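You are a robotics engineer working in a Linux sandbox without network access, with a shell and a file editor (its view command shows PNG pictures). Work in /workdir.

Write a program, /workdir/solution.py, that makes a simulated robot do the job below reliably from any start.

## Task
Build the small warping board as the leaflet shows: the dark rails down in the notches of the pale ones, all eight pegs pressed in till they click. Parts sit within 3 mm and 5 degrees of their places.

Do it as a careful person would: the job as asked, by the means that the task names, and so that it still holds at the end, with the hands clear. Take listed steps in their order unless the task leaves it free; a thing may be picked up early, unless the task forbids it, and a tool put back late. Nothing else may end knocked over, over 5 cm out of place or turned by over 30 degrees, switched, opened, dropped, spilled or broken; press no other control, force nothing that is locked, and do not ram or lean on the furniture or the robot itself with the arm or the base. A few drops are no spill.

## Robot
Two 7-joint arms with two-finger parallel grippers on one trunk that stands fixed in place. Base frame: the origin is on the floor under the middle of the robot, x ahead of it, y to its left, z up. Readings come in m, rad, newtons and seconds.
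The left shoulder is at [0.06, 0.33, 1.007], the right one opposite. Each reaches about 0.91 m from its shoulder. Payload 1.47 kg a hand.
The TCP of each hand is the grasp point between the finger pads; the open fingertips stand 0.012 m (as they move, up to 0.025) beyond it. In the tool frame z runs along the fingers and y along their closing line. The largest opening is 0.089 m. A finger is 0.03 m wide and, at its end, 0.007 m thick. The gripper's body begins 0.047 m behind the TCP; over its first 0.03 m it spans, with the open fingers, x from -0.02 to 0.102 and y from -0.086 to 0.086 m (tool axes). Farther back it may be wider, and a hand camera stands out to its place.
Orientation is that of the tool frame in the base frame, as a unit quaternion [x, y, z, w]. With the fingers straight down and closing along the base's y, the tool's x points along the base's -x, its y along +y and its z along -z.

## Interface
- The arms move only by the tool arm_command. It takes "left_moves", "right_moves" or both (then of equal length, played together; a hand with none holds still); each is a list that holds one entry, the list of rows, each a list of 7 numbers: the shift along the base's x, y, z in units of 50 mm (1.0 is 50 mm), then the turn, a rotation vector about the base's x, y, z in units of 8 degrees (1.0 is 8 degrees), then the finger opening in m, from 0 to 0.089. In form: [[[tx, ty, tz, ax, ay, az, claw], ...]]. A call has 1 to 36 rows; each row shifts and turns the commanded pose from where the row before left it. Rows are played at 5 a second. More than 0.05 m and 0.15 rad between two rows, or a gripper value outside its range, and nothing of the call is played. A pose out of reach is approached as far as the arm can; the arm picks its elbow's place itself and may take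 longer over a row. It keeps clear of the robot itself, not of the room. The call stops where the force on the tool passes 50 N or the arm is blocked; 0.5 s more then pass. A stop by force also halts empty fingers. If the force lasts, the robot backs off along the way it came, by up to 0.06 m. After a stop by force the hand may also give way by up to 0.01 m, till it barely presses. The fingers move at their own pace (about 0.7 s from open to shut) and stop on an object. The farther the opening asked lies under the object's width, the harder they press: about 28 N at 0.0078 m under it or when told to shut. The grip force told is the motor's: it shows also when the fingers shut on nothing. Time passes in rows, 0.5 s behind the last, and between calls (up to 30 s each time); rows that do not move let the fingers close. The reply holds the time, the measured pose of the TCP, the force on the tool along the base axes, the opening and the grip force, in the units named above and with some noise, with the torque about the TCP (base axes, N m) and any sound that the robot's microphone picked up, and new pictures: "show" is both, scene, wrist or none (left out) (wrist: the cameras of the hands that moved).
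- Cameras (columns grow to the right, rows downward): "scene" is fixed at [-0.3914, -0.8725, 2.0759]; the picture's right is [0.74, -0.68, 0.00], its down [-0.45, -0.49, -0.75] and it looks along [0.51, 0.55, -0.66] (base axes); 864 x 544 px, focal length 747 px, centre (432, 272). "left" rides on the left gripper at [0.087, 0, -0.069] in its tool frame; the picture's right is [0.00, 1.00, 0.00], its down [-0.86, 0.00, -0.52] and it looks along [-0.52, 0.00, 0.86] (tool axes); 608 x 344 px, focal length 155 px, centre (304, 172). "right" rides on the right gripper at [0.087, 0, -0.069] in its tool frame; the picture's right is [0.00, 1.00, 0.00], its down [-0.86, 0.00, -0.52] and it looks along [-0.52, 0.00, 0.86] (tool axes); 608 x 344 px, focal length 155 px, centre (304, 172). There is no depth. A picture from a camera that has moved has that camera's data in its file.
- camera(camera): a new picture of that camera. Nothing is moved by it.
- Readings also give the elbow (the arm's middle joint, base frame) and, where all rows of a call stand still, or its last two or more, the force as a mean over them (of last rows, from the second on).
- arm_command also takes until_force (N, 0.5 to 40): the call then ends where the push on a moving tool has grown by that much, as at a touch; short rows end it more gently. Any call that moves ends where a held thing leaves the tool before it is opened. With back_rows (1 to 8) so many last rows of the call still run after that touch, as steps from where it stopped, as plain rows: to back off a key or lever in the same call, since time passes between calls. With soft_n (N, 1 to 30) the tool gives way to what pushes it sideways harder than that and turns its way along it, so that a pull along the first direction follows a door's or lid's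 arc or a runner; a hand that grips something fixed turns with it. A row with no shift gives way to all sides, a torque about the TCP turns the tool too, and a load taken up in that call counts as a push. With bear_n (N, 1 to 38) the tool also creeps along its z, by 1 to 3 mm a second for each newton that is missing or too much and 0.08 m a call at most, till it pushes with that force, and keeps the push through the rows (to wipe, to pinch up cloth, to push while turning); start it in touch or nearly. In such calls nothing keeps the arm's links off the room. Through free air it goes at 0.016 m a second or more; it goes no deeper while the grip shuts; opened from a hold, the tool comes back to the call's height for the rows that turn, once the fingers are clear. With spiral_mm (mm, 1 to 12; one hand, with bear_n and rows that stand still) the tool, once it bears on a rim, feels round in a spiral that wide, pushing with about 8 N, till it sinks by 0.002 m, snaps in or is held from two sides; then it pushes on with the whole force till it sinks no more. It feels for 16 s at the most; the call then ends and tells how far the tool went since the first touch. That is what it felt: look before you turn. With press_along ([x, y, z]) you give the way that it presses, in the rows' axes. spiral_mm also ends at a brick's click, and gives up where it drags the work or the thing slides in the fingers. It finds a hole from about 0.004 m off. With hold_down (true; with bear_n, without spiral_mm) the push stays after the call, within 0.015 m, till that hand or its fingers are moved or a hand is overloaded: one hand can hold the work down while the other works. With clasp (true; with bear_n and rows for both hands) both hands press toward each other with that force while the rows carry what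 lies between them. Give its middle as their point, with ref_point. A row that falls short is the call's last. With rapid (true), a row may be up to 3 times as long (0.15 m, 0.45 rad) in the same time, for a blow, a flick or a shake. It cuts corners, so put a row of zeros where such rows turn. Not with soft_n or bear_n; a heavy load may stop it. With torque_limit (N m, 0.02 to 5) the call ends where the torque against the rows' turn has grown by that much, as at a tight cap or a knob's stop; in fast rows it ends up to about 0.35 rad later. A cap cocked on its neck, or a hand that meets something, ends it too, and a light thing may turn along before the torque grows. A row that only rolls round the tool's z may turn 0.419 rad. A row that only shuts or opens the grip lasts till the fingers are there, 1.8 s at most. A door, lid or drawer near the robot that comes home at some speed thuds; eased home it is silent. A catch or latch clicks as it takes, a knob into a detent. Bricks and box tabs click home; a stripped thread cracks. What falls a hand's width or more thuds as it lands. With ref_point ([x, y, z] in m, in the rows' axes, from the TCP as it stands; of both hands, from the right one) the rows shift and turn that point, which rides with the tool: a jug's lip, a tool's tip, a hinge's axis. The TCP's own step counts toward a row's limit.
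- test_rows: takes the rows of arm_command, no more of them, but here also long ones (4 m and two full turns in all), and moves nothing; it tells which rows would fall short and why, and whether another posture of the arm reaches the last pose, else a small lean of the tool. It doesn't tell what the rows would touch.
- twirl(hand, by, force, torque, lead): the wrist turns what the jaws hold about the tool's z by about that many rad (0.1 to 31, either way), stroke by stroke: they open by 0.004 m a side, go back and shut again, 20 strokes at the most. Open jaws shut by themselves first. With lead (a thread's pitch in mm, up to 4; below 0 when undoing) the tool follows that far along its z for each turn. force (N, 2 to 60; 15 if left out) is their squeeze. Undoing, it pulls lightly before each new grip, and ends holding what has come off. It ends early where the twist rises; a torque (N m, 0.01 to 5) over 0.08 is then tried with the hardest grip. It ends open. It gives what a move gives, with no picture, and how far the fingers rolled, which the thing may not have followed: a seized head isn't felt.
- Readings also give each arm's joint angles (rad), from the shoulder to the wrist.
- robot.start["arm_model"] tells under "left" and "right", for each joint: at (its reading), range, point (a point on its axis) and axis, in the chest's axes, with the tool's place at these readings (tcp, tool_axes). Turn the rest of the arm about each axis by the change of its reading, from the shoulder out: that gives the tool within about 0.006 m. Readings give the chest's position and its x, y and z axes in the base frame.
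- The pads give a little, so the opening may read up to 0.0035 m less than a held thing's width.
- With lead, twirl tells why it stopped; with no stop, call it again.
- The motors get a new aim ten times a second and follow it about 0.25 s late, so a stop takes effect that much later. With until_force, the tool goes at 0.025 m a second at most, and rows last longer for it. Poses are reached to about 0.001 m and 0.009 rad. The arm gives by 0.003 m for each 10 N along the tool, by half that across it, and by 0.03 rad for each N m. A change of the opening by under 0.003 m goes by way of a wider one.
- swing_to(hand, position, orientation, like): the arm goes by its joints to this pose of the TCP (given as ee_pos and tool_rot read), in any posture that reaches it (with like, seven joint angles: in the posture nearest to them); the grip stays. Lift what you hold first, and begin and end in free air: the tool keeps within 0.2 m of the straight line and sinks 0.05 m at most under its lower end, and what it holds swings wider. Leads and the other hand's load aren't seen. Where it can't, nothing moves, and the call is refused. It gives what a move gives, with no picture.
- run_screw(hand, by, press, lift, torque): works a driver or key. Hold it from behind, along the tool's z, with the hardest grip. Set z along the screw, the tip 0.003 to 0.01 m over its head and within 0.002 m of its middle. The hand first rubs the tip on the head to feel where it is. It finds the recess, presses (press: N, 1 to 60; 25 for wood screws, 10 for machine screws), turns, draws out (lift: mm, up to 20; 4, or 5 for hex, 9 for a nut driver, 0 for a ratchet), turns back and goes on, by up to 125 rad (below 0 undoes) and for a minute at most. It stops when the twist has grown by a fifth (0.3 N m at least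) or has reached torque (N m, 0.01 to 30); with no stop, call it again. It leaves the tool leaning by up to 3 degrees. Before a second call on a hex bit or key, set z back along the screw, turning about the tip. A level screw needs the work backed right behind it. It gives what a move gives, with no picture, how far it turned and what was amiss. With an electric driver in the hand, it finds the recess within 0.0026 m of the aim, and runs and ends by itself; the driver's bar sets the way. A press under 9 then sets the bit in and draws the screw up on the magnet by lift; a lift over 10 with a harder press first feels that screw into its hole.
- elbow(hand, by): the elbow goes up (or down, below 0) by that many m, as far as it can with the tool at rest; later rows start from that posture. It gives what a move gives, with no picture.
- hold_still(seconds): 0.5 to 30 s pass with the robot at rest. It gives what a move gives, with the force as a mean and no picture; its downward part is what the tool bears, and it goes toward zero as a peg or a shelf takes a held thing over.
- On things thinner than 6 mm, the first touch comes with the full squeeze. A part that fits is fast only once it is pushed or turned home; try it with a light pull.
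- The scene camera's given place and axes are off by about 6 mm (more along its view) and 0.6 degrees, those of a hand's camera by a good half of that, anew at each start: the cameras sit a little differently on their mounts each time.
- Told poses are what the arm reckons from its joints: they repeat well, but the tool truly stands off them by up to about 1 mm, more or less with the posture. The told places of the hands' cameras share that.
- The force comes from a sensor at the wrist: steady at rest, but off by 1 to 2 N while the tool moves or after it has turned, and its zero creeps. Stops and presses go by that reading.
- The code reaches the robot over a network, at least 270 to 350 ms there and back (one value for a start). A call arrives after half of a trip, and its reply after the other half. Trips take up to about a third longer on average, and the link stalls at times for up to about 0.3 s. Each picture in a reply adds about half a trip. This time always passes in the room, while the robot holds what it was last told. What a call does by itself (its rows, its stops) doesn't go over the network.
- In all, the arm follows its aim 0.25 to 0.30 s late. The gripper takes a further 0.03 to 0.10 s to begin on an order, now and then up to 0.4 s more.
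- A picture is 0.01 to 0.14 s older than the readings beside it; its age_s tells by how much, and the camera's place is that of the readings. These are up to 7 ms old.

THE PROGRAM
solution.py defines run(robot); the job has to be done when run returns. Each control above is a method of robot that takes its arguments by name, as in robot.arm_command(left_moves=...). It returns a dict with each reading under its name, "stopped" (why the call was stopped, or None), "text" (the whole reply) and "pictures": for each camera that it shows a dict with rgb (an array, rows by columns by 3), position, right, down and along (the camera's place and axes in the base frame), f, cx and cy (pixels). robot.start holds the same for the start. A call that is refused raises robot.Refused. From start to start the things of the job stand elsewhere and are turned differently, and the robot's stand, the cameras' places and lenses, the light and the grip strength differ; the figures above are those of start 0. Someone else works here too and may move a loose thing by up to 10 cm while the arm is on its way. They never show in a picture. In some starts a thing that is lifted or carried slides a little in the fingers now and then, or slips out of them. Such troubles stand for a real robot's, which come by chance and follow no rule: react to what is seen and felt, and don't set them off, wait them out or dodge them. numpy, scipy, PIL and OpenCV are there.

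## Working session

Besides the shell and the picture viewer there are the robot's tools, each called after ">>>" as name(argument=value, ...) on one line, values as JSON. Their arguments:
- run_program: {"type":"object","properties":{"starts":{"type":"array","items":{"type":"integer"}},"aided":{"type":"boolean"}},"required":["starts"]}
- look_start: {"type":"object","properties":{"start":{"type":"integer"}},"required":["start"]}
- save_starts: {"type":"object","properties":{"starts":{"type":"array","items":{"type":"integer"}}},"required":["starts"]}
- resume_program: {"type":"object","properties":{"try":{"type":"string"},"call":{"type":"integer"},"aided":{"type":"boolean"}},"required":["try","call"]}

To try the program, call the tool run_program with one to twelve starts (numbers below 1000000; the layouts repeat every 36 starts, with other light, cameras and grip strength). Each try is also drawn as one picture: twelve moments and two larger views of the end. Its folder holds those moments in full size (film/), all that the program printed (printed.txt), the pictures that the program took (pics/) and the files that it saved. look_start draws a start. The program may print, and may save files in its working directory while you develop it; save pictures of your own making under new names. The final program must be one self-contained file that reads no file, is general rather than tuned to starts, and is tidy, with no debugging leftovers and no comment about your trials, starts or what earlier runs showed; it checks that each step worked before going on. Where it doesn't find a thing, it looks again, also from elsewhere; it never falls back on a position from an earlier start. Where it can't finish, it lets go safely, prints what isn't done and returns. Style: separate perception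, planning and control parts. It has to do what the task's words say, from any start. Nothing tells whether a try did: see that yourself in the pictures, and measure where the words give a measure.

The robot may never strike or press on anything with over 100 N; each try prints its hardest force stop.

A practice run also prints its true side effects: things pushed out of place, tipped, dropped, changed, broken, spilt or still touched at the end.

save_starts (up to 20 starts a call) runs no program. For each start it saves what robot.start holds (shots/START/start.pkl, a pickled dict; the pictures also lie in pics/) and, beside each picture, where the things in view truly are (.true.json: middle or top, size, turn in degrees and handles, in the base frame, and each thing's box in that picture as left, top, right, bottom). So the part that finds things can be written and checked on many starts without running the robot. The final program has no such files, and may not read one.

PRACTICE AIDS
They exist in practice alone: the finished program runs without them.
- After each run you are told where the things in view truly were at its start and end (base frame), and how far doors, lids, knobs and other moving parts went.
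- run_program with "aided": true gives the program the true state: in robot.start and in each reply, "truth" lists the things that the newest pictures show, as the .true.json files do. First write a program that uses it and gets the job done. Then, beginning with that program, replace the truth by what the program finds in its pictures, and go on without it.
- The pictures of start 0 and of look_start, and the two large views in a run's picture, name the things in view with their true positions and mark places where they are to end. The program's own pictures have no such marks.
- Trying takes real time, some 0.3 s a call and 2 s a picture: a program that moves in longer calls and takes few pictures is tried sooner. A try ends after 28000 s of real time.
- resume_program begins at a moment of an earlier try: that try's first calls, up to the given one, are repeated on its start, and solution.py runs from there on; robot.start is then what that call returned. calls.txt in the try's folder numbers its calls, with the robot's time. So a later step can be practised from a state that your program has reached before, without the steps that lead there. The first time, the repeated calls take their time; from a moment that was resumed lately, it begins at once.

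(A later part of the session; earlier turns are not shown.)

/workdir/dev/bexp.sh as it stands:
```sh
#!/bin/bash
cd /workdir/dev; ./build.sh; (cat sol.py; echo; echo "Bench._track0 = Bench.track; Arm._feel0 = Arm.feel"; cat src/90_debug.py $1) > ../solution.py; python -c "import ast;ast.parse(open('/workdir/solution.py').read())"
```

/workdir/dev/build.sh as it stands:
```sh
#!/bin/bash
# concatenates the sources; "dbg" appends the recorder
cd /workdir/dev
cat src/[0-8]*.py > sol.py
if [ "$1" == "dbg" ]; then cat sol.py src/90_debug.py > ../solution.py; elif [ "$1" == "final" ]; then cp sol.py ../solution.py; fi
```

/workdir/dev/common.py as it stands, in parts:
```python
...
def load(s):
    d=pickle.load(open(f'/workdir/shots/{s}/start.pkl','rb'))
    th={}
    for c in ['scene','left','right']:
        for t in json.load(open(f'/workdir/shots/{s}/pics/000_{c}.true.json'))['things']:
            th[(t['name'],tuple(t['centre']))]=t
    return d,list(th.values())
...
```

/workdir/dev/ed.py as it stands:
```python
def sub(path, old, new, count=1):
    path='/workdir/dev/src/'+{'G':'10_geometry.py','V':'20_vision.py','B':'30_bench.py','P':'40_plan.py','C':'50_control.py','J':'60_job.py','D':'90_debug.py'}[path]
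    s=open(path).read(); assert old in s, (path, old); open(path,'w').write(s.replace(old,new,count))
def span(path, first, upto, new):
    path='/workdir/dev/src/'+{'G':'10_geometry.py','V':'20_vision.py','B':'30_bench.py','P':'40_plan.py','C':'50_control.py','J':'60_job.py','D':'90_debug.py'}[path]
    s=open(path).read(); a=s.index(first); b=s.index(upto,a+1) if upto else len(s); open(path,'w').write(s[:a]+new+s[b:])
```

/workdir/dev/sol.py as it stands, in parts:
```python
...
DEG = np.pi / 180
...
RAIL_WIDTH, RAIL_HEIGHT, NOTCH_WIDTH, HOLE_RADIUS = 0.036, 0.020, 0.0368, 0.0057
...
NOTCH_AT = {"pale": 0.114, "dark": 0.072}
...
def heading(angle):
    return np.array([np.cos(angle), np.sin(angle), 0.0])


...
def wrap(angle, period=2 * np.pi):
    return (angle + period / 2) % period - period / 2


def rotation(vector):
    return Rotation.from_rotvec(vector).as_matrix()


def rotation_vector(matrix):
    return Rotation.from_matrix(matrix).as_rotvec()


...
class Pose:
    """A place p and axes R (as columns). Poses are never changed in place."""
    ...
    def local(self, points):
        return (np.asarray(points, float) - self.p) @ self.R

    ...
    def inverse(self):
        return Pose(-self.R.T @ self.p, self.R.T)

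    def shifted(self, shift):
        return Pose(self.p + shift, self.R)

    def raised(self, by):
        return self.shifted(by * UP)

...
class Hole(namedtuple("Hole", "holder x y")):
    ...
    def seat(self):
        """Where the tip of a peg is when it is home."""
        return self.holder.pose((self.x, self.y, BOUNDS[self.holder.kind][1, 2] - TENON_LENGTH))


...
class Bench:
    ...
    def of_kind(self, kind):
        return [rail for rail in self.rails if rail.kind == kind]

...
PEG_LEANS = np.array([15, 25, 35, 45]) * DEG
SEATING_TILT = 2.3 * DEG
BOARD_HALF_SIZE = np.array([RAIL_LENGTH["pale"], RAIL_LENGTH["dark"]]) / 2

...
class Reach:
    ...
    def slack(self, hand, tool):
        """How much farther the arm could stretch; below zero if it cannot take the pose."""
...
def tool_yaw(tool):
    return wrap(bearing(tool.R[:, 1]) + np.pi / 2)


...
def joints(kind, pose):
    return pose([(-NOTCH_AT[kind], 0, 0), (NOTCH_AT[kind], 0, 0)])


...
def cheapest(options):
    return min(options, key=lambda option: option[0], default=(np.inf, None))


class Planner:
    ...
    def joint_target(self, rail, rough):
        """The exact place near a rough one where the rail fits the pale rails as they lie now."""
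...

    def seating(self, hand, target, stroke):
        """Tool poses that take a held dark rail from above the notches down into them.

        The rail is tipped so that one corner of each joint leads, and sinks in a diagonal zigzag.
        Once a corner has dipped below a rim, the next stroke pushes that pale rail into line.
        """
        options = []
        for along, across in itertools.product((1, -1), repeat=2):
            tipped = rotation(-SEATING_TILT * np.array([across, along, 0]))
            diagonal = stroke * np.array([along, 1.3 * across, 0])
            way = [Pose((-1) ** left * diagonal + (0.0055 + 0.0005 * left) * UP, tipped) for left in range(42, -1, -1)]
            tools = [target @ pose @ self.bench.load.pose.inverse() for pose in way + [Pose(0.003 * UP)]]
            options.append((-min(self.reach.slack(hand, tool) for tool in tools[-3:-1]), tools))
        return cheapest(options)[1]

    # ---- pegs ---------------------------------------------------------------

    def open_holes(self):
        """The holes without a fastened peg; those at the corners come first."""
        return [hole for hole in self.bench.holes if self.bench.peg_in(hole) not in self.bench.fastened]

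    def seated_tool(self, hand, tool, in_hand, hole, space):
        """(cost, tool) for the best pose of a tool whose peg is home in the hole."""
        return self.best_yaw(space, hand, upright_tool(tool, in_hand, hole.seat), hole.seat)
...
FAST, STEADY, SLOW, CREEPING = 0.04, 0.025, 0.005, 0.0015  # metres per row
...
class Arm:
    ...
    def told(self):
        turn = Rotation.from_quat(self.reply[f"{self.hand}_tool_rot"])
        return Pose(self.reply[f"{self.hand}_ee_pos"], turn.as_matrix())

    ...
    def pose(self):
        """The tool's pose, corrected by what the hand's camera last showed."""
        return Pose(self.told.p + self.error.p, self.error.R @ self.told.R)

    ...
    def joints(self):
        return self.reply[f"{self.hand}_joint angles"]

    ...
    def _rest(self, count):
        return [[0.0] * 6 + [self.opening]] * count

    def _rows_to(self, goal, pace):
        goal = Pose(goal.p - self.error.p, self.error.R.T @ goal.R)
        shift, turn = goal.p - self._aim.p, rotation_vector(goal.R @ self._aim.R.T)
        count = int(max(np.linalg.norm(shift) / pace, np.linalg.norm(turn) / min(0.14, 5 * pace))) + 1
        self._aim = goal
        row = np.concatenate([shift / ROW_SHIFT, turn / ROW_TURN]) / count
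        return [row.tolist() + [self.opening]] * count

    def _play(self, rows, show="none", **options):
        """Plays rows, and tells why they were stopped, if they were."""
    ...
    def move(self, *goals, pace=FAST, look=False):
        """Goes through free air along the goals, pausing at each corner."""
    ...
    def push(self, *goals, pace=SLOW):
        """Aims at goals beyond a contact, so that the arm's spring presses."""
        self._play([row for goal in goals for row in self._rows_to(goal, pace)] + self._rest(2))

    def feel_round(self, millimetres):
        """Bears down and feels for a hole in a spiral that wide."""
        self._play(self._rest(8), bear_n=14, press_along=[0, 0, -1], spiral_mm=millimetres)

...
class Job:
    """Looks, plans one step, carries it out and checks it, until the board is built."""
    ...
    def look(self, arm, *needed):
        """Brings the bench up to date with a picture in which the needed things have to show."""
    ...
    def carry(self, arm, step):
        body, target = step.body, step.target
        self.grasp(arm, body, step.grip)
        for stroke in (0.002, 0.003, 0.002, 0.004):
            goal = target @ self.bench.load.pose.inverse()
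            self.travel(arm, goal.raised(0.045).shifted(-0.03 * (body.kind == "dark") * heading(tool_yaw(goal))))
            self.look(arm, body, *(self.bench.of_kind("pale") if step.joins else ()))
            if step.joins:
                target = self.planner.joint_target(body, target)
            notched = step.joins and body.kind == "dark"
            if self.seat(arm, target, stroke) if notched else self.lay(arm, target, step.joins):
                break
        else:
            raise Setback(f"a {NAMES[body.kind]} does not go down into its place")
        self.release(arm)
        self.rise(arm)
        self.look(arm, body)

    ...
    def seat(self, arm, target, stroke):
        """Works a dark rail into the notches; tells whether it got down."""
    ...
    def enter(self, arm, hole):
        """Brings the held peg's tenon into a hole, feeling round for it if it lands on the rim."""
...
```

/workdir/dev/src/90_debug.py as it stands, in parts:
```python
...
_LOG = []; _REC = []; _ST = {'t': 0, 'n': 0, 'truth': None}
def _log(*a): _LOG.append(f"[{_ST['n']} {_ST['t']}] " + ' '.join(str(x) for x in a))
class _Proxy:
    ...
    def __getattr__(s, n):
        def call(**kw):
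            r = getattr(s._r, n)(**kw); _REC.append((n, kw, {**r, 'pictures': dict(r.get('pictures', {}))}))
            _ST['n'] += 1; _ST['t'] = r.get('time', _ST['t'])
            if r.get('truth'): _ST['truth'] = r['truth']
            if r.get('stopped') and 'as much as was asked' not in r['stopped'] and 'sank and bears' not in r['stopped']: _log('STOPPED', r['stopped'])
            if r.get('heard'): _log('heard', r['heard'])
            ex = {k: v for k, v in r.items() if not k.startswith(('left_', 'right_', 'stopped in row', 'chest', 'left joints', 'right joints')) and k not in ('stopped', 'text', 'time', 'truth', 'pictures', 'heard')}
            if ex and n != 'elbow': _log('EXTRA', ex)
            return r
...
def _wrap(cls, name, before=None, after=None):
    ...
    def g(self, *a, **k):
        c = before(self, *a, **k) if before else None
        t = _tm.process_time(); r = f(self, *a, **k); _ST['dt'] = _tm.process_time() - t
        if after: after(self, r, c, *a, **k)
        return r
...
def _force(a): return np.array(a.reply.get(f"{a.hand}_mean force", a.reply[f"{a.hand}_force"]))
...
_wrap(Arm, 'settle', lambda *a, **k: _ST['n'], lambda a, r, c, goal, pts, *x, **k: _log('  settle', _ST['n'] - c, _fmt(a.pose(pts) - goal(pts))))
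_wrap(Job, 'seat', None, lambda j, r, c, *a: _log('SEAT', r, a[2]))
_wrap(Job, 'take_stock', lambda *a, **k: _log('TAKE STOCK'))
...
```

```bash
cd /workdir/runs && sed -n '/def seat/,/def enter/p' $(ls -d 013*| head -1)/solution.py; sed -n '/def wiggle/,/def push/p' $(ls -d 013*| head -1)/solution.py | head -30; for s in 016*; do echo $s $(grep -c "SEAT True" $s/log.txt) $(grep -c "SEAT False" $s/log.txt); done; grep -n "SEAT\|SETBACK\|next_step\|heard\|pales" 016_start4/log.txt | cut -c1-150 | tail -32; du -sh /workdir/runs; df -h /workdir | tail -1; python -c "import mujoco" 2>&1 | tail -1
```

```text
    def seat(self):
        """Where the tip of a peg is when it is home."""
        return self.holder.pose((self.x, self.y, BOUNDS[self.holder.kind][1, 2] - TENON_LENGTH))


# =============================================================================
# Perception: colours, fitting the shapes to pictures, and finding things
# =============================================================================

WOOD_HUES = {"dark": (0.25, 0.475), "peg": (0.475, 0.625), "pale": (0.60, 1.10)}
GAMMA = 2.2
WRIST_FROM_ROW = 0.80  # share of a hand picture's height below which the wrist hides the room


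Calibration = namedtuple("Calibration", "mount zoom shift", defaults=(Pose(), 1.0, np.zeros(2)))


class View:
    """A hand camera's picture, balanced so that the table is white."""

    def __init__(self, hand, picture, tool, calibration, table_z):
        axes = np.stack([picture["right"], picture["down"], picture["along"]], 1)
        self.hand = hand
        self.told_camera = Pose(picture["position"], Rotation.from_matrix(axes).as_matrix())
        self.told_tool = self.tool = tool
        self.told_focal, self.told_centre = picture["f"], np.array([picture["cx"], picture["cy"]]) - 0.5
        self.camera = self.told_camera @ calibration.mount
        self.focal, self.centre = self.told_focal * calibration.zoom, self.told_centre + calibration.shift
        self.image = np.asarray(picture["rgb"], np.float32)
        self.image = self.image / self._table_colour(table_z)
        self.looks_like = self._classify()

    def calibration(self):
        """How the camera differs from its told data, as far as fits have found out."""
        told_mount = self.told_tool.inverse() @ self.told_camera
        return Calibration((self.tool @ told_mount).inverse() @ self.camera,
                           self.focal / self.told_focal, self.centre - self.told_centre)

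    def _table_colour(self, table_z):
        x, y = np.meshgrid(*(np.linspace(-0.2, 0.2, 40) + c for c in self.tool.p[:2]))
        pixels, seen = self.project(np.stack([x, y, np.full_like(x, table_z)], -1))
        colours = self.sample(self.image, pixels)[seen] if seen.sum() > 100 else self.image.reshape(-1, 3)
        return np.median(colours[colours[:, 2] >= np.percentile(colours[:, 2], 65)], 0)

    def _classify(self):
        red, green, blue = np.moveaxis(cv2.GaussianBlur(self.image, (0, 0), 0.6), 2, 0)
        chroma = red - blue
        saturation = chroma / (red + 0.05)
        hue = (green - blue) / np.maximum(chroma, 0.02)
        wood = ramp(saturation, 0.12, 0.32) * ramp(chroma, 0.09, 0.17)
        maps = {kind: wood * ramp(hue, low - 0.025, low + 0.025) * ramp(hue, high + 0.025, high - 0.025)
                for kind, (low, high) in WOOD_HUES.items()}
        maps["stand"] = ramp(saturation, 0.08, 0.0) * ramp(green, 0.78, 0.62) * ramp(green, 0.12, 0.2)
        maps["table"] = ramp(np.abs(saturation), 0.2, 0.1) * ramp(green, 0.65, 0.8)
        maps["black"] = ramp(red, 0.30, 0.22) * ramp(chroma, 0.09, 0.05)
        maps["wood"] = ramp(saturation, 0.06, 0.34) * ramp(chroma, 0.04, 0.14)
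        return {name: values.astype(np.float32) for name, values in maps.items()}

    def project(self, points):
        """Pixels of the points, and whether they lie in the usable part of the picture."""
        local = self.camera.local(points)
        pixels = self.centre + self.focal * local[..., :2] / np.maximum(local[..., 2:], 0.01)
        rows, columns = self.image.shape[:2]
        inside = (pixels > 2).all(-1) & (pixels < (columns - 3, rows * WRIST_FROM_ROW)).all(-1)
        return pixels, inside & (local[..., 2] > 0.02)

    def rays(self, pixels):
        flat = (pixels - self.centre) / self.focal
        return unit(np.concatenate([flat, np.ones_like(flat[..., :1])], -1) @ self.camera.R.T)

    @staticmethod
    def sample(image, pixels):
        """Values at a two-dimensional array of pixels."""
        return cv2.remap(image, pixels.astype(np.float32), None, cv2.INTER_LINEAR,
                         borderMode=cv2.BORDER_REPLICATE)


def ray_depths(body, origin, rays):
    """How far each ray goes before it meets the body (inf if it misses)."""
    start, rays = body.pose.local(origin), rays @ body.pose.R + 1e-12
    if body.kind != "peg":
        cuts = (BOXES[body.kind][:, :, None, :] - start) / rays
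        enter, leave = cuts.min(1).max(-1), cuts.max(1).min(-1)
    else:
        radius, low, high = np.array(PEG_CYLINDERS).T[:, :, None]
        a, b = (rays[:, :2] ** 2).sum(1), rays[:, :2] @ start[:2]
        root = np.sqrt(np.maximum(b ** 2 - a * (start[:2] @ start[:2] - radius ** 2), 0))
        caps = np.sort([(low - start[2]) / rays[:, 2], (high - start[2]) / rays[:, 2]], 0)
        enter, leave = np.maximum((-b - root) / a, caps[0]), np.minimum((-b + root) / a, caps[1])
    return np.where((enter < leave) & (enter > 0), enter, np.inf).min(0)


def trace(view, pixels, scene):
    """For each pixel the depth and the index of the nearest body of the scene (-1: none)."""
    rays = view.rays(pixels.reshape(-1, 2))
    depths = np.array([ray_depths(body, view.camera.p, rays) for body in scene])
    nearest = np.where(np.isfinite(depths.min(0)), depths.argmin(0), -1)
    return depths.min(0).reshape(pixels.shape[:-1]), nearest.reshape(pixels.shape[:-1])


def line_samples(a, b, spacing=0.004):
    """Rows of (point, tangent) along an edge, leaving out its ends."""
    a, b = np.array(a, float), np.array(b, float)
    length = np.linalg.norm(b - a)
    shares = np.linspace(0.003 / length, 1 - 0.003 / length, max(2, int(length / spacing)))
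    return np.hstack([a + np.outer(shares, b - a), np.tile(unit(b - a), (len(shares), 1))])


def circle_samples(centre, radius, count=20):
    outward = np.array([heading(a) for a in np.arange(count) * 2 * np.pi / count])
    return np.hstack([np.array(centre) + radius * outward, np.cross(UP, outward)])


def prism_samples(outline, width):
    edges = [line_samples((x, -width / 2, z), (x, width / 2, z), 0.003) for x, z in outline]
    for (x0, z0), (x1, z1) in zip(outline, np.roll(outline, 1, 0)):
        edges += [line_samples((x0, y, z0), (x1, y, z1)) for y in (-width / 2, width / 2)]
    return np.vstack(edges)


EDGES = {kind: prism_samples(rail_outline(kind), RAIL_WIDTH) for kind in RAIL_LENGTH}
EDGES["stand"] = prism_samples(np.array([(-1, -1), (1, -1), (1, 1), (-1, 1)]) * STAND_SIZE[::2] / 2,
                               STAND_SIZE[1])
RIMS = {kind: np.vstack([circle_samples(hole, HOLE_RADIUS) for hole in rail_holes(kind)])
        for kind in RAIL_LENGTH}


def peg_edges(eye):
    """A peg's rims, and its outline as seen from a point in its own frame."""
    edges = []
    for radius, low, high in PEG_CYLINDERS:
        edges += [circle_samples(z * UP, radius, 28) for z in (low, high)]
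        spread = np.arccos(min(radius / max(np.linalg.norm(eye[:2]), 1e-6), 1))
        for side in (radius * heading(bearing(eye) + sign * spread) for sign in (-1, 1)):
            edges.append(line_samples(side + low * UP, side + high * UP))
    return np.vstack(edges)


Edges = namedtuple("Edges", "points pixels normals is_rim crosswise on_wood")


def visible_edges(view, body, scene):
    """The points of a body's outline and hole rims that should stand out, with outward normals."""
    edges = peg_edges(body.pose.local(view.camera.p)) if body.kind == "peg" else EDGES[body.kind]
    samples = np.vstack([edges, RIMS.get(body.kind, np.empty((0, 6)))])
    is_rim = np.arange(len(samples)) >= len(edges)
    points = body.pose(samples[:, :3])
    pixels, usable = view.project(points)
    tangents = unit(view.project(body.pose(samples[:, :3] + 1e-4 * samples[:, 3:]))[0] - pixels)
    usable &= np.abs((view.rays(pixels) @ body.pose.R * samples[:, 3:]).sum(1)) < 0.96
    normals = tangents[:, ::-1] * (1, -1)
    steps = np.array([-2.5, -0.15, 0, 0.15, 2.5])
    depths, owners = trace(view, pixels[:, None] + steps[:, None] * normals[:, None], scene)
    distances = np.linalg.norm(points - view.camera.p, axis=1)
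    alike = np.array([other.kind == body.kind for other in scene] + [False])[owners]
    hidden = (depths < distances[:, None] - 0.001) & (owners != scene.index(body))
    usable &= ~hidden.any(1) & (depths[:, 2] > distances - 0.001)
    forward = alike[:, :2].all(1) & ~alike[:, 3:].any(1)
    backward = alike[:, 3:].all(1) & ~alike[:, :2].any(1)
    normals[backward & ~is_rim] *= -1
    usable &= np.where(is_rim, view.focal * HOLE_RADIUS / distances > 2.5, forward | backward)
    crosswise = np.abs(samples[:, 5 if body.kind == "peg" else 3]) < 0.7
    on_wood = np.array([other.kind not in (body.kind, "stand") for other in scene] + [False])[owners].any(1)
    return Edges(*(values[usable] for values in (points, pixels, normals, is_rim, crosswise, on_wood)))


def find_edges(view, kind, edges, span):
    """How many pixels along its normal each edge truly lies; whether it shows; whether fingers hide it."""
    steps = np.arange(-span - 3, span + 3.25, 0.5)
    across = edges.pixels[:, None] + steps[:, None] * edges.normals[:, None]
    colour = view.sample(view.image, across)
    chroma = colour[..., 0] - colour[..., 2]
    likeness = np.select([edges.is_rim[:, None], edges.on_wood[:, None] | (kind == "stand")],
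                         [chroma / np.maximum(chroma.max(1, keepdims=True), 0.15),
                          view.sample(view.looks_like[kind], across)],
                         view.sample(view.looks_like["wood"], across))
    drop = cv2.filter2D(likeness, -1, np.array([[1, 1, 1, 1, 0, -1, -1, -1, -1]]) / 4)
    best = 6 + (drop * (1 - 0.3 * (steps / span) ** 2))[:, 6:-6].argmax(1)
    rows, window = np.arange(len(best))[:, None], best[:, None] + np.arange(-5, 6)
    near = colour[rows, window] ** GAMMA
    contrast = near[:, :2].mean(1) - near[:, -2:].mean(1)
    slope = np.maximum(np.einsum("nsc,nc->ns", near[:, :-2] - near[:, 2:], contrast), 0)
    weight = np.maximum(slope - 0.4 * slope.max(1, keepdims=True), 0) + 1e-9
    offsets = (weight * steps[window[:, 1:-1]]).sum(1) / weight.sum(1)
    black = view.sample(view.looks_like["black"], across)[rows, window] > 0.5
    covered = np.where(edges.is_rim, black[:, 0], black.any(1))
    return offsets, (drop[rows[:, 0], best] > 0.3) & ~covered, covered


Matches = namedtuple("Matches", "view body points targets normals found crosswise")


def match_edges(view, body, scene, span):
    """Pairs points on the body (in its own frame) with the pixels where their edges show."""
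    edges = visible_edges(view, body, scene)
    if len(edges.points) < 8:
        return None
    offsets, found, covered = find_edges(view, body.kind, edges, span)
    columns = (body.pose.local(edges.points), edges.pixels + offsets[:, None] * edges.normals,
               edges.normals, found, edges.crosswise)
    return Matches(view, body, *(values[~covered] for values in columns))


def misfits(matches):
    """The points, their distances in pixels from their edges, and those distances' gradients."""
    view, points = matches.view, matches.body.pose(matches.points)
    pixels = view.project(points)[0]
    inward = -((pixels - view.centre) * matches.normals).sum(1, keepdims=True)
    gradients = np.hstack([view.focal * matches.normals, inward]) / view.camera.local(points)[:, 2:]
    return points, ((pixels - matches.targets) * matches.normals).sum(1), gradients @ view.camera.R.T


class Freedom:
    """A rigid motion that a fit may choose, with the likely size of its three shifts and turns.

    It moves bodies about a frame, or cameras about their own frames. A camera's
    hand goes along with it unless the freedom is that of its mount.
    """

    def __init__(self, spread, bodies=(), frame=None, views=(), mount=False):
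        self.spread = np.array(spread, float)
        self.bodies, self.frame, self.views, self.mount = list(bodies), frame, list(views), mount
        self.used = np.zeros(6)

    def _effect(self, frame, points, gradients):
        moments = np.cross(points - frame.p, gradients)
        return np.hstack([gradients @ frame.R, moments @ frame.R]) * self.spread

    def jacobian(self, matches, points, gradients):
        result = np.zeros((len(points), 6))
        if matches.body in self.bodies:
            result += self._effect(self.frame, points, gradients)
        if matches.view in self.views:
            result -= self._effect(matches.view.camera, points, gradients)
        return result

    def apply(self, step):
        self.used += step
        shift, turn = np.split(step * self.spread, 2)

        def moved(pose, frame):
            return pose.turned(frame.R @ turn, frame.p).shifted(frame.R @ shift)

        for body in self.bodies:
            body.pose = moved(body.pose, self.frame)
        if self.bodies:
            self.frame = self.frame.shifted(self.frame.R @ shift)
        for view in self.views:
            if not self.mount:
                view.tool = moved(view.tool, view.camera)
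            view.camera = moved(view.camera, view.camera)


class LensFreedom(Freedom):
    """The freedom of a camera's focal length and picture centre."""

    def __init__(self, views):
        super().__init__([0.004, 0.3, 0.3, 0, 0, 0], views=views)

    def jacobian(self, matches, points, gradients):
        result = np.zeros((len(points), 6))
        if matches.view in self.views:
            result[:, 0] = ((matches.targets - matches.view.centre) * matches.normals).sum(1)
            result[:, 1:3] = matches.normals
        return result * self.spread

    def apply(self, step):
        self.used += step
        for view in self.views:
            view.focal *= 1 + step[0] * self.spread[0]
            view.centre = view.centre + (step * self.spread)[1:3]


def sliding(bodies, shift=0.005, turn=0.05):
    """The freedom of things that lie on the table and move as one with the first."""
    return Freedom([shift, shift, 0, 0, 0, turn], bodies, Pose(bodies[0].bar.p))


def tumbling(body):
    """The freedom of a thing that may lie in any way."""
    return Freedom([0.01, 0.01, 0.005, 0.05 * (body.kind != "peg"), 0.08, 0.15], [body], body.bar)


def arm_play(view, held=()):
    """The freedom of a hand to stand slightly off the pose that its arm tells."""
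    return Freedom([0.0004] * 3 + [0.001] * 3, held, view.camera, [view])


class Agreement:
    """How well a body's edges lie on those in the pictures."""

    def __init__(self, matched, tolerance):
        nothing = [np.zeros(0, bool)]
        good = np.concatenate([m.found & (np.abs(misfits(m)[1]) < tolerance) for m in matched] + nothing)
        crosswise = np.concatenate([m.crosswise for m in matched] + nothing)
        self.expected, self.count = len(good), int(good.sum())
        self.share = self.count / max(self.expected, 1)
        if crosswise.sum() >= 10:  # only ends and holes show a shift along the body's length
            self.share = min(self.share, 1.3 * good[crosswise].mean())


def fit(views, bodies, scene, freedoms, spans=(6, 3, 2)):
< truncated lines 303-1248 >

    def set_opening(self, opening):
        if opening != self.opening:
            self.opening, self.held_width = opening, None
            self._play(self._rest(1))

    def grip(self, width):
        """Shuts the fingers, and tells whether they hold something that wide."""
        self.set_opening(0.0)
        self.clicked = False
        self.held_width = width if abs(self.gap - width) < 0.004 else None
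        return bool(self.held_width)

    def picture(self):
        if self.hand not in self.reply.get("pictures", {}):
            self._play(self._rest(2), show="wrist")
        return self.reply["pictures"].pop(self.hand)


# =============================================================================
# The job
# =============================================================================

LOOK_DOWN = 31 * DEG  # the lean at which a hand's camera looks straight down
ELBOW_UP_POSTURE = (0, -0.6, 0, 2.5, 0, 1.0, 0)
MAX_STEPS = 70


class Job:
    """Looks, plans one step, carries it out and checks it, until the board is built."""

    def __init__(self, robot):
        self.arms = {hand: Arm(robot, hand) for hand in SIDE}
        self.bench = Bench()
        self.reach = Reach(robot.start)
        self.planner = Planner(self.bench, self.reach)
        self.doubted = set()

    # ---- moving about -------------------------------------------------------

    def station(self, hand):
        """Where a hand overlooks the table."""
        return tool_pose(self.reach.shoulder[hand] + (0.43, -0.03 * SIDE[hand], 0.04), 0, LOOK_DOWN)

    def rest_pose(self, hand):
        """Where a hand is out of the other's way."""
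        return tool_pose(self.reach.shoulder[hand] + (0.28, 0.03 * SIDE[hand], 0), 0)

    def unfold(self, arm):
        """Brings a hand in from its side, turns its camera outward, and puts the arm in its usual posture.

        The posture is changed where the upper arm stands upright, so that the elbow does not swing out.
        """
        ahead = tool_pose(self.reach.shoulder[arm.hand] + (0.47, -0.05 * SIDE[arm.hand], 0.04), 0)
        inward = Pose((0.7 * arm.pose.p[0] + 0.3 * ahead.p[0], *ahead.p[1:]), arm.pose.R)
        half_turn = -SIDE[arm.hand] * np.sign(arm.joints[6]) * np.pi / 2
        arm.move(inward.turned(0.4 * half_turn * UP), Pose(ahead.p, arm.pose.R).turned(half_turn * UP), ahead)
        arm.raise_elbow()
        arm.swing(ahead, ELBOW_UP_POSTURE)

    def go(self, arm, goal, look=False):
        """Takes a hand to a pose in free air."""
        if not arm.held_width:
            arm.raise_elbow()
        way = self.planner.route(arm.hand, arm.pose, goal, arm.gap)
        arm.move(*way, pace=STEADY if arm.held_width else FAST, look=look)

    def withdraw(self, arm, goal):
        """Takes an empty hand to a pose high up near the robot."""
        if np.linalg.norm(arm.pose.p - goal.p) < 0.01:
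            return
        try:
            self.go(arm, goal)
        except Setback:
            if arm.pose.p[2] < self.bench.table_z + 0.19:
                raise
            arm.swing(goal, ELBOW_UP_POSTURE)

    def travel(self, arm, goal):
        """Takes a hand to a pose over the table from where it is to look."""
        for other in self.arms.values():
            if other is not arm:
                self.withdraw(other, self.rest_pose(other.hand))
        self.go(arm, goal, look=True)

    # ---- looking ------------------------------------------------------------

    def view(self, arm):
        picture = arm.picture()
        return self.bench.view(arm.hand, picture, arm.told)

    def overview(self, offset=0.0):
        for hand, arm in self.arms.items():
            self.withdraw(arm, self.station(hand).shifted(offset * np.array([1, -1.5 * SIDE[hand], 0])))
        return [self.view(arm) for arm in self.arms.values()]

    def get_acquainted(self, offset):
        """Finds everything, and calibrates the hand cameras on the rails."""
        overview = self.overview(offset)
        if not self.bench.discover(overview):
            raise Setback("not all of the rails are to be seen")
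        views = list(overview)
        for hand, arm in self.arms.items():
            y = SIDE[hand] * np.clip(SIDE[hand] * self.planner.board().p[1], 0.0, 0.1)
            spot = (self.reach.shoulder[hand][0] + 0.55, y, self.bench.table_z + 0.16)
            for yaw, lean in ((80, 0), (-20, 0), (-120, 0), (-35, 35)):
                self.travel(arm, tool_pose(spot, SIDE[hand] * yaw * DEG, lean * DEG))
                views.append(self.view(arm))
        if not self.bench.calibrate(views):
            raise Setback("the pictures do not agree with each other")
        if not self.bench.search(overview, self.bench.stand):
            raise Setback("the peg stand is not to be seen")
        self.bench.track(overview)
        self.bench.measure_surroundings(overview)

    def look(self, arm, *needed):
        """Brings the bench up to date with a picture in which the needed things have to show."""
        view = self.view(arm)
        seen, gone = self.bench.track([view])
        arm.correct(view.told_tool, view.tool)
        amiss = [body for body in needed if body not in seen] + [body for body in gone if body not in self.doubted]
        if amiss:
            self.doubted.update(amiss)
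            raise Setback(f"a {NAMES[amiss[0].kind]} is not where it was")

    def lookouts(self, point, spread):
        """Three close views of the table around a point."""
        hand = min(SIDE, key=lambda hand: self.reach.radius(hand, point))
        outward = self.reach.outward(hand, point)
        middle = self.reach.shoulder[hand] + np.clip(self.reach.radius(hand, point) - 0.05, 0.5, 0.68) * heading(outward)
        views = []
        for turn in (60, 180, 300):
            spot = middle + spread * heading(outward + turn * DEG)
            self.travel(self.arms[hand], tool_pose((*spot[:2], self.bench.table_z + 0.15), outward, LOOK_DOWN))
            views.append(self.view(self.arms[hand]))
        return views

    def search(self, views):
        for group in self.bench.groups(self.bench.lost):
            if self.bench.search(views, group[0]):
                self.bench.track(views)

    def take_stock(self):
        """Looks over the table, and finds again whatever has moved: first where it was, then all along."""
        views = self.overview()
        seen, gone = self.bench.track(views)
        if not self.bench.fastened and any(rail in gone for rail in self.bench.frame):
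            self.bench.frame = []
        for body in self.bench.resting:
            if body in gone or body not in seen:
                self.bench.lose(body)
        if all(body.kind != "peg" or body.holder for body in self.bench.lost):
            self.search(views)
        (near, right), (_, left) = self.bench.table_limits
        points = [group[0].bar.p for group in self.bench.groups(self.bench.lost)]
        points += [np.array([near + 0.18, y, 0]) for y in np.linspace(left - 0.08, right + 0.15, 4)]
        for point in points:
            if self.bench.lost:
                views = self.lookouts(point, 0.06)
                self.bench.track(views)
                self.search(views)

    # ---- taking and letting go ----------------------------------------------

    def grasp(self, arm, body, grip):
        """Looks at a body from close by, lowers the open fingers around it and closes them."""
        arm.set_opening(OPENING[body.kind])
        self.travel(arm, (body.pose @ grip).raised(0.045))
        self.look(arm, body)
        tool = body.pose @ grip
        arm.move(tool.at_height(arm.pose.p[2]))
        blocked = arm.feel(tool, 6) and arm.pose.p[2] > tool.p[2] + 0.003
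        if blocked or not arm.grip(BAR_SIZE[body.kind][1]):
            arm.set_opening(OPENING[body.kind])
            self.rise(arm)
            body.holder = None
            self.bench.lose(body)
            raise Setback(f"the fingers did not get hold of a {NAMES[body.kind]}")
        origin = next((hole for hole in self.bench.sockets + self.bench.holes if self.bench.peg_in(hole) is body), body.pose)
        self.bench.load = Load(arm.hand, body, arm.pose.inverse() @ body.pose, origin)
        body.holder = None

    def release(self, arm):
        load, self.bench.load = self.bench.load, None
        load.body.pose = arm.pose @ load.pose
        arm.set_opening(OPENING[load.body.kind])

    def rise(self, arm):
        """Lifts the open fingers clear of what lies between them, as far as the arm can."""
        arm.push(arm.pose.raised(0.055), pace=STEADY)

    def empty_hands(self):
        """Puts a held body back where it came from; failing that, sets it down where it is."""
        if not self.bench.load:
            return
        hand, body, _, origin = self.bench.load
        arm = self.arms[hand]
        if arm.held_width and origin:
            self.bench.load = self.bench.load._replace(origin=None)
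            if isinstance(origin, Hole):
                self.enter(arm, origin)
            else:
                self.travel(arm, (origin @ self.bench.load.pose.inverse()).raised(0.04))
        if arm.held_width:
            arm.feel(arm.pose.at_height(self.bench.table_z + 0.02), 5)
        self.release(arm)
        self.bench.lose(body)
        self.rise(arm)

    # ---- the steps ----------------------------------------------------------

    def drag(self, arm, step):
        arm.set_opening(0.0)
        self.travel(arm, (step.body.pose @ step.touch).raised(0.03))
        self.look(arm, step.body)
        touch = step.body.pose @ step.touch
        arm.move(touch.raised(0.02))
        if not arm.feel(touch.raised(-0.008), 4):
            raise Setback("the fingertips found nothing to pull")
        pressing = arm.pose.raised(-0.004)
        arm.push(pressing, pressing.shifted(step.shift))
        step.body.pose = step.body.pose.shifted(step.shift)
        self.bench.lose(step.body)
        self.rise(arm)
        self.take_stock()

    def carry(self, arm, step):
        body, target = step.body, step.target
        self.grasp(arm, body, step.grip)
        for attempt in range(3):
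            goal = target @ self.bench.load.pose.inverse()
            self.travel(arm, goal.raised(0.045).shifted(-0.03 * (body.kind == "dark") * heading(tool_yaw(goal))))
            self.look(arm, body, *(self.bench.of_kind("pale") if step.joins else ()))
            if step.joins:
                target = self.planner.joint_target(body, target)
            goal = target @ self.bench.load.pose.inverse()
            if self.seat(arm, goal) if step.joins and body.kind == "dark" else self.lay(arm, goal, step.joins):
                break
        else:
            raise Setback(f"a {NAMES[body.kind]} does not go down into its place")
        self.release(arm)
        self.rise(arm)
        self.look(arm, body)

    def lay(self, arm, goal, precisely):
        """Lowers the held body onto the table; tells whether it got there."""
        arm.move(goal.raised(0.03))
        if arm.feel(goal.raised(0.001), 5) and arm.pose.p[2] > goal.p[2] + 0.004:
            return False
        if precisely:
            arm.settle(goal.raised(0.001), joints("pale", self.bench.load.pose), 0.0004)
        return True

    def seat(self, arm, goal):
        """Lowers a dark rail into the notches; tells whether it got all the way down.

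        Where it rests on their rims it is rubbed to and fro, at first so lightly
        that an end which has found its notch does not tip all the way into it.
        """
        along, across = (goal @ self.bench.load.pose).R.T[:2]
        arm.move(goal.raised(0.035), goal.raised(0.024))
        for stage in range(4):
            arm.feel(goal.raised(-0.002), 4)
            rim = arm.pose.p[2]
            if rim < goal.p[2] + 0.003:
                arm.push(goal.raised(-0.007), goal)
                return True
            for stroke, depth in ((1.5, 3.5), (2, 3.5), (2.5, 4), (3.5, 4), (4, 8), (6, 12)):
                pressing = goal.at_height(rim - depth / 1000)
                arm.push(*(pressing.shifted(stroke / 1000 * sign * way)
                           for way in (along, across) for sign in (0, 1, -1, 0)), pace=0.0012)
                if arm.pose.p[2] < max(pressing.p[2], goal.p[2]) + 0.0015:
                    break
            else:
                return False
        return False

    def enter(self, arm, hole):
016_start12 11 150
016_start13 1 24
016_start4 0 13
016_start9 5 176
37:[52 141.0]   pales: shear 0.01 spacing -0.43 0.13
38:[52 141.0] next_step 0.8s Carry(dark[ 652.6 -229.6  750.1]y-88.8 right [75.   0.  16.3]y-180l0 [ 668.5 -320.2  750.1]y180.0 False)
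40:[53 145.1]   pales: shear -0.44 spacing 0.25 0.94
44:[57 156.1]   pales: shear -1.07 spacing 0.24 0.94
45:[57 156.1] SETBACK a dark rail is not where it was
49:[65 177.8]   pales: shear 0.03 spacing -0.40 0.09
53:[65 177.8]   pales: shear 0.01 spacing -0.31 0.18
54:[65 177.8] next_step 0.7s Carry(dark[ 655.4 -229.3  750.1]y-89.2 right [75.   0.  16.3]y0l0 [ 668.5 -320.2  750.1]y0.0 False)
56:[67 186.6]   pales: shear 0.01 spacing -0.31 0.18
60:[71 197.5]   pales: shear 0.13 spacing -0.76 -0.52
64:[76 206.2]   pales: shear 0.10 spacing -0.88 -0.56
65:[76 206.2] next_step 0.1s Carry(dark[ 669.7 -320.8  750.1]y-0.2 right [ 0.   0.  16.3]y0l0 [ 673.3 -233.8  750.1]y-0.2 True)
67:[77 208.7]   pales: shear -0.63 spacing -0.37 0.29
71:[81 217.8]   pales: shear -0.27 spacing -0.16 0.09
73:[86 252.4] SEAT False err [0. 0. 0.] dir [ 2.  -2.6  5.5] [-0.9, -0.5, -0.2, 2.8]
78:[89 258.8]   pales: shear -0.20 spacing 3.00 -0.11
80:[94 291.5] SEAT False err [0.2 0.4 0.1] dir [ 2.  -2.6  5.5] [-0.6, -0.5, 1.0, 0.0]
85:[97 298.1]   pales: shear 3.82 spacing 5.81 6.88
87:[102 333.4] SEAT False err [ 0.5  0.2 -0.2] dir [ 2.  -2.6  5.5] [-0.7, -0.4, 0.8, 2.3]
92:[105 339.9]   pales: shear -3.73 spacing 7.81 13.63
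94:[110 374.1] SEAT False err [0.2 0.1 0. ] dir [ 2.  -2.6  5.5] [-0.7, -0.9, 1.5, 1.2]
100:[118 412.8] SEAT False err [-0.4 -0.1 -0.2] dir [ 2.  -2.6  5.5] [-0.6, -0.7, 1.9, 0.3]
106:[126 447.8] SEAT False err [0. 0. 0.] dir [ 3.  -3.9  5.5] [-0.5, -0.8, 0.6, -0.6]
112:[134 488.8] SEAT False err [ 0.  -0.1 -0.3] dir [ 3.  -3.9  5.5] [-0.7, -0.7, 1.5, 0.3]
118:[143 531.4] SEAT False err [ 0.  -0.1  0.5] dir [ 3.  -3.9  5.5] [0.0, -1.6, 1.8, 1.3, -0.1]
124:[152 574.4] SEAT False err [-1.4 -0.9 -0.1] dir [ 3.  -3.9  5.5] [-0.8, -0.3, -0.2, 0.5, 0.1]
130:[161 619.2] SEAT False err [0.1 0.1 0.8] dir [ 3.  -3.9  5.5] [-0.9, -0.3, -0.8, 0.1, 0.4]
136:[169 658.9] SEAT False err [0. 0. 0.] dir [ 2.  -2.6  5.5] [-0.9, -0.8, 0.4, 0.4]
142:[177 699.9] SEAT False err [-0.2  1.   0.3] dir [ 2.  -2.6  5.5] [-0.3, -1.3, 0.5, 2.7]
148:[185 740.9] SEAT False err [-0.3 -0.8  0.1] dir [ 2.  -2.6  5.5] [-0.2, -0.8, 0.6, 0.5]
150:[187 745.2] heard thud
154:[188 747.1] SETBACK a pale rail is not where it was
2.8G	/workdir/runs
/dev/vda        252G  4.3G   77G   6% /
```

View /workdir/runs/016_start4/film.png

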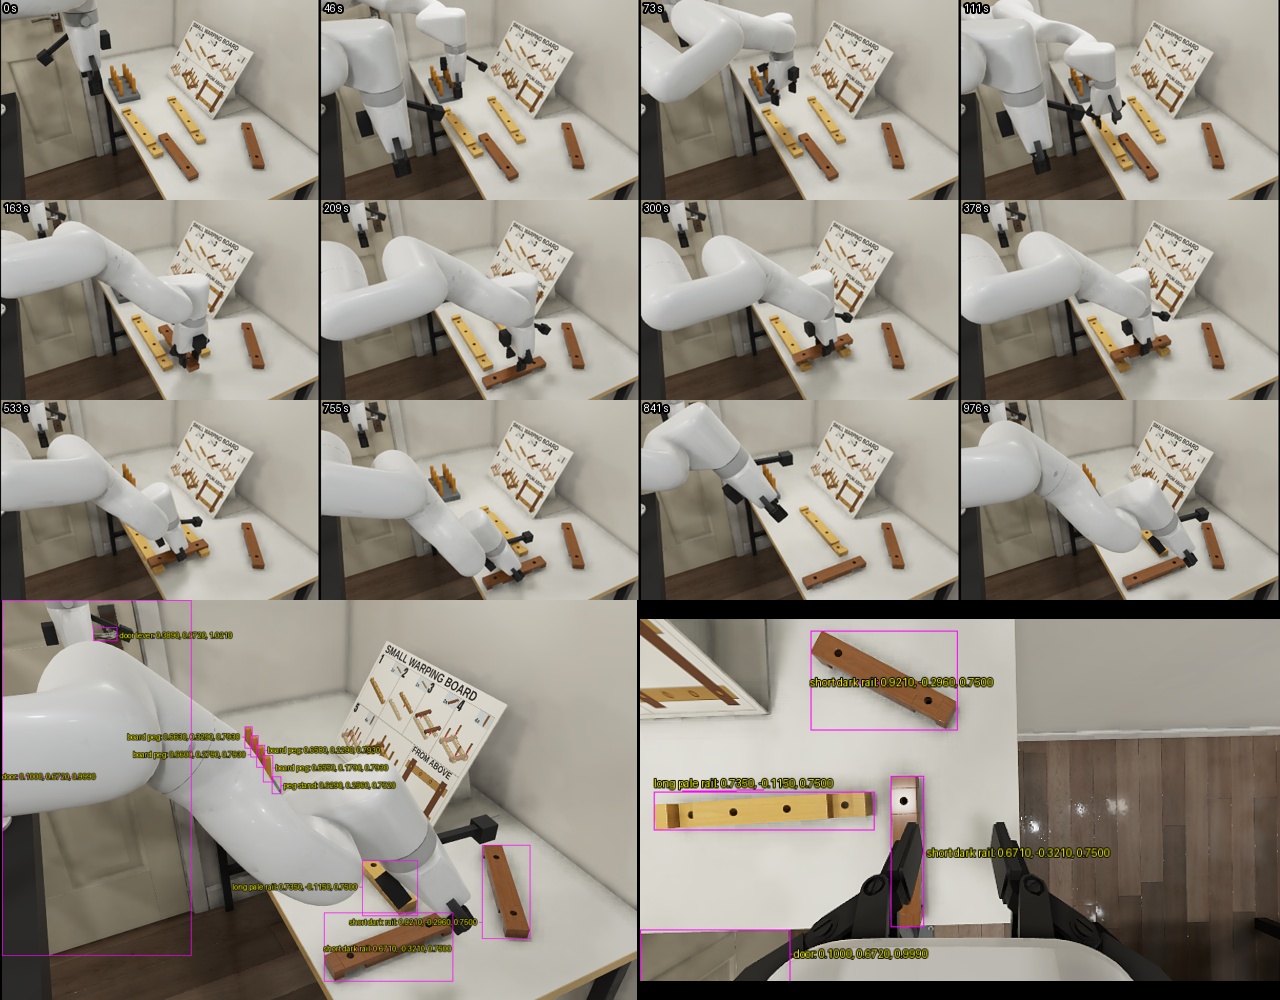

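```bash
cd /workdir/dev && rm -f ../runs/016_start9/rec.pkl ../runs/016_start12/rec.pkl; python - <<'EOF'
import pickle
R=pickle.load(open('/workdir/runs/015_start8/rec.pkl','rb'))
print([k for k in R[93][2] if 'right' in k], R[93][2]['right_force'], R[93][2]['text'][:300])
EOF
cat > e.py <<'EOF'
from ed import *
sub('P', "SEATING_TILT = 2.3 * DEG\n", "SEATING_TILT = 2 * DEG  # spaces the moments evenly at which a dark rail's two joints meet rims\n")
span('P', "    def seating(", "    # ---- pegs", '''    def seating_tool(self, target, lift, tilt):
        """The tool that holds a dark rail tilted and that high, with the joint that is nearest to a rim lined up."""
        along = min((-NOTCH_AT["dark"], NOTCH_AT["dark"]), key=lambda x: abs(wrap(lift + x * tilt, RAIL_HEIGHT / 2)))
        _, notch, rail = cheapest((np.linalg.norm(notch - target((along, 0, 0))), notch, rail)
                                  for rail in self.bench.of_kind("pale") for notch in joints("pale", rail.pose))
        square = Pose.level(notch, target.yaw + wrap(rail.pose.yaw - target.yaw, np.pi / 2))
        return square @ Pose((-along, 0, lift), rotation([0, -tilt, 0])) @ self.bench.load.pose.inverse()

''')
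sub('C', "    def feel_round(", '''    def probe(self, *goals):
        """Goes gently along the goals, and gives the upward force on the tool at rest there."""
        self._play([row for goal in goals for row in self._rows_to(goal, SLOW) + self._rest(1)] + self._rest(2))
        self._aim = self._aim.shifted((self.told.p - self._aim.p) * (0.5, 0.5, 0))
        return self.reply[f"{self.hand}_force"][2]

    def feel_round(''')
span('J', "    def seat(", "    def enter(", '''    def seat(self, arm, target):
        """Lowers a dark rail into the notches in small steps; tells whether it got down.

        Where it bears on a rim it is lifted, aimed anew by a picture, and tried on a widening spiral.
        """
        lift, misses = 0.026, 0
        tilt = max((-SEATING_TILT, SEATING_TILT), key=lambda tilt: self.reach.slack(
            arm.hand, self.planner.seating_tool(target, lift, tilt)))

        def aim():
            return self.planner.seating_tool(target, lift, tilt).shifted(0.0002 * misses ** 0.5 * heading(2.4 * misses))

        arm.move(aim().raised(0.01), aim().raised(0.002))
        force = unloaded = arm.probe(aim())
        while lift > 0.005 and misses < 30:
            if force < unloaded + 1.2:
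                lift -= 0.001
                force = arm.probe(aim())
            else:
                misses += 1
                self.look(arm)
                force = arm.probe(arm.pose.raised(0.002), aim().raised(0.004), aim())
        level = self.planner.seating_tool(target, 0, 0).shifted((arm.pose.p - self.planner.seating_tool(target, 0, 0).p) * (1, 1, 0))
        if misses < 30:
            arm.push(level.raised(0.003), level.raised(-0.005), level)
        if arm.pose.p[2] < level.p[2] + 0.002:
            return True
        arm.push(arm.pose.raised(0.03))
        return False

''')
sub('J', "for stroke in (0.002, 0.003, 0.002, 0.004):", "for attempt in range(2):")
sub('J', "self.seat(arm, target, stroke)", "self.seat(arm, target)")
sub('D', "_log('SEAT', r, a[2])", "_log('SEAT', r)")
sub('D', "            if r.get('truth')", "            if _ST['t'] > _CAP and not _ST.get('capped'): _ST['capped'] = 1; raise RuntimeError('time cap')\n            if r.get('truth')")
sub('D', "def _log(", "_CAP = 1800\ndef _log(")
EOF
python e.py && cat > exp3.py <<'EOF'

_CAP = 800
def _rel(b):
    D = b.load.body.pose; out = []
    for rail in b.of_kind('pale'):
        j = min(D.local(joints('pale', rail.pose)), key=np.linalg.norm)
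        out.append((j[0], f"[{(j[0]-np.sign(j[0])*.072)*1e3:.1f} {j[1]*1e3:.1f} {-j[2]*1e3:.1f} y{wrap(rail.pose.yaw-D.yaw-np.pi/2,np.pi)/DEG:.2f}]"))
    return ' '.join(o[1] for o in sorted(out))
def _after_probe(a, r, c, *g):
    _ST.setdefault('pk', []).append(('!' if len(g) > 1 else '') + '%.1f' % r)
    _log('  probe', len(g), 'miss', (a.pose.p - g[-1].p) * 1e3, rotation_vector(a.pose.R @ g[-1].R.T) / DEG, 'F', _force(a))
_wrap(Arm, 'probe', None, _after_probe)
_wrap(Job, 'look', None, lambda j, r, c, a, *n: None if n or not j.bench.load else _log('  X', _rel(j.bench)))
_seat1 = Job.seat
_rng = np.random.default_rng(1)
def _seat(self, arm, target):
    body = self.bench.load.body
    for rep in range(REPS):
        t0 = _ST['t']; ok = _seat1(self, arm, target); pk = _ST.pop('pk')
        _log('RESULT', ok, 'misses', sum('!' in p for p in pk), 'time %.0f' % (_ST['t'] - t0), ' '.join(pk))
        if rep == REPS - 1 or not ok: return ok
        self.look(arm)
        t = arm.pose @ self.bench.load.pose
        inv = self.bench.load.pose.inverse(); s = _rng.choice([-1, 1]); R = rotation([0, s * 2.5 * DEG, 0]); d = np.zeros(3); d[_rng.integers(2)] = _rng.uniform(-.0025, .0025)
        arm.push(t @ Pose((0, 0, 0.005)) @ inv, t @ Pose((0, 0, 0.010), R) @ inv, pace=0.002)
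        arm.push(t @ Pose(d + (0, 0, 0.010), R) @ inv, t @ Pose(d + (0, 0, 0.03), R) @ inv, pace=0.002)
        goal = target @ self.bench.load.pose.inverse()
        arm.move(goal.raised(0.045).shifted(-0.03 * heading(tool_yaw(goal))), look=True, pace=STEADY)
        self.look(arm, body, *self.bench.of_kind('pale'))
        target = self.planner.joint_target(body, target)
REPS = 4
Job.seat = _seat
Job.finish = lambda s: None
def _stop(*a): raise RuntimeError('end of experiment')
Job.insert = _stop
EOF
./bexp.sh exp3.py
```

```text
['right_ee_pos', 'right_tool_rot', 'right_force', 'right_mean force', 'right_moment', 'right_finger_gap', 'right_finger_force', 'right_joint angles', 'right_elbow', "right joints allow a turn about the tool's z of"] [0.0, -0.8, -0.7] time: 233.4
left_ee_pos: [0.3391, 0.3599, 1.0071]
left_tool_rot: [1.0, -0.001, 0.0, -0.001]
left_force: [-0.2, -0.3, -1.7]
left_mean force: [-0.18, -0.37, -1.68]
left_moment: [0.07, -0.03, 0.0]
left_finger_gap: 0.0888
left_finger_force: 0.0
left_joint angles: [0.129, -0.703, -0.182, 2.517, -0.122, 1
```

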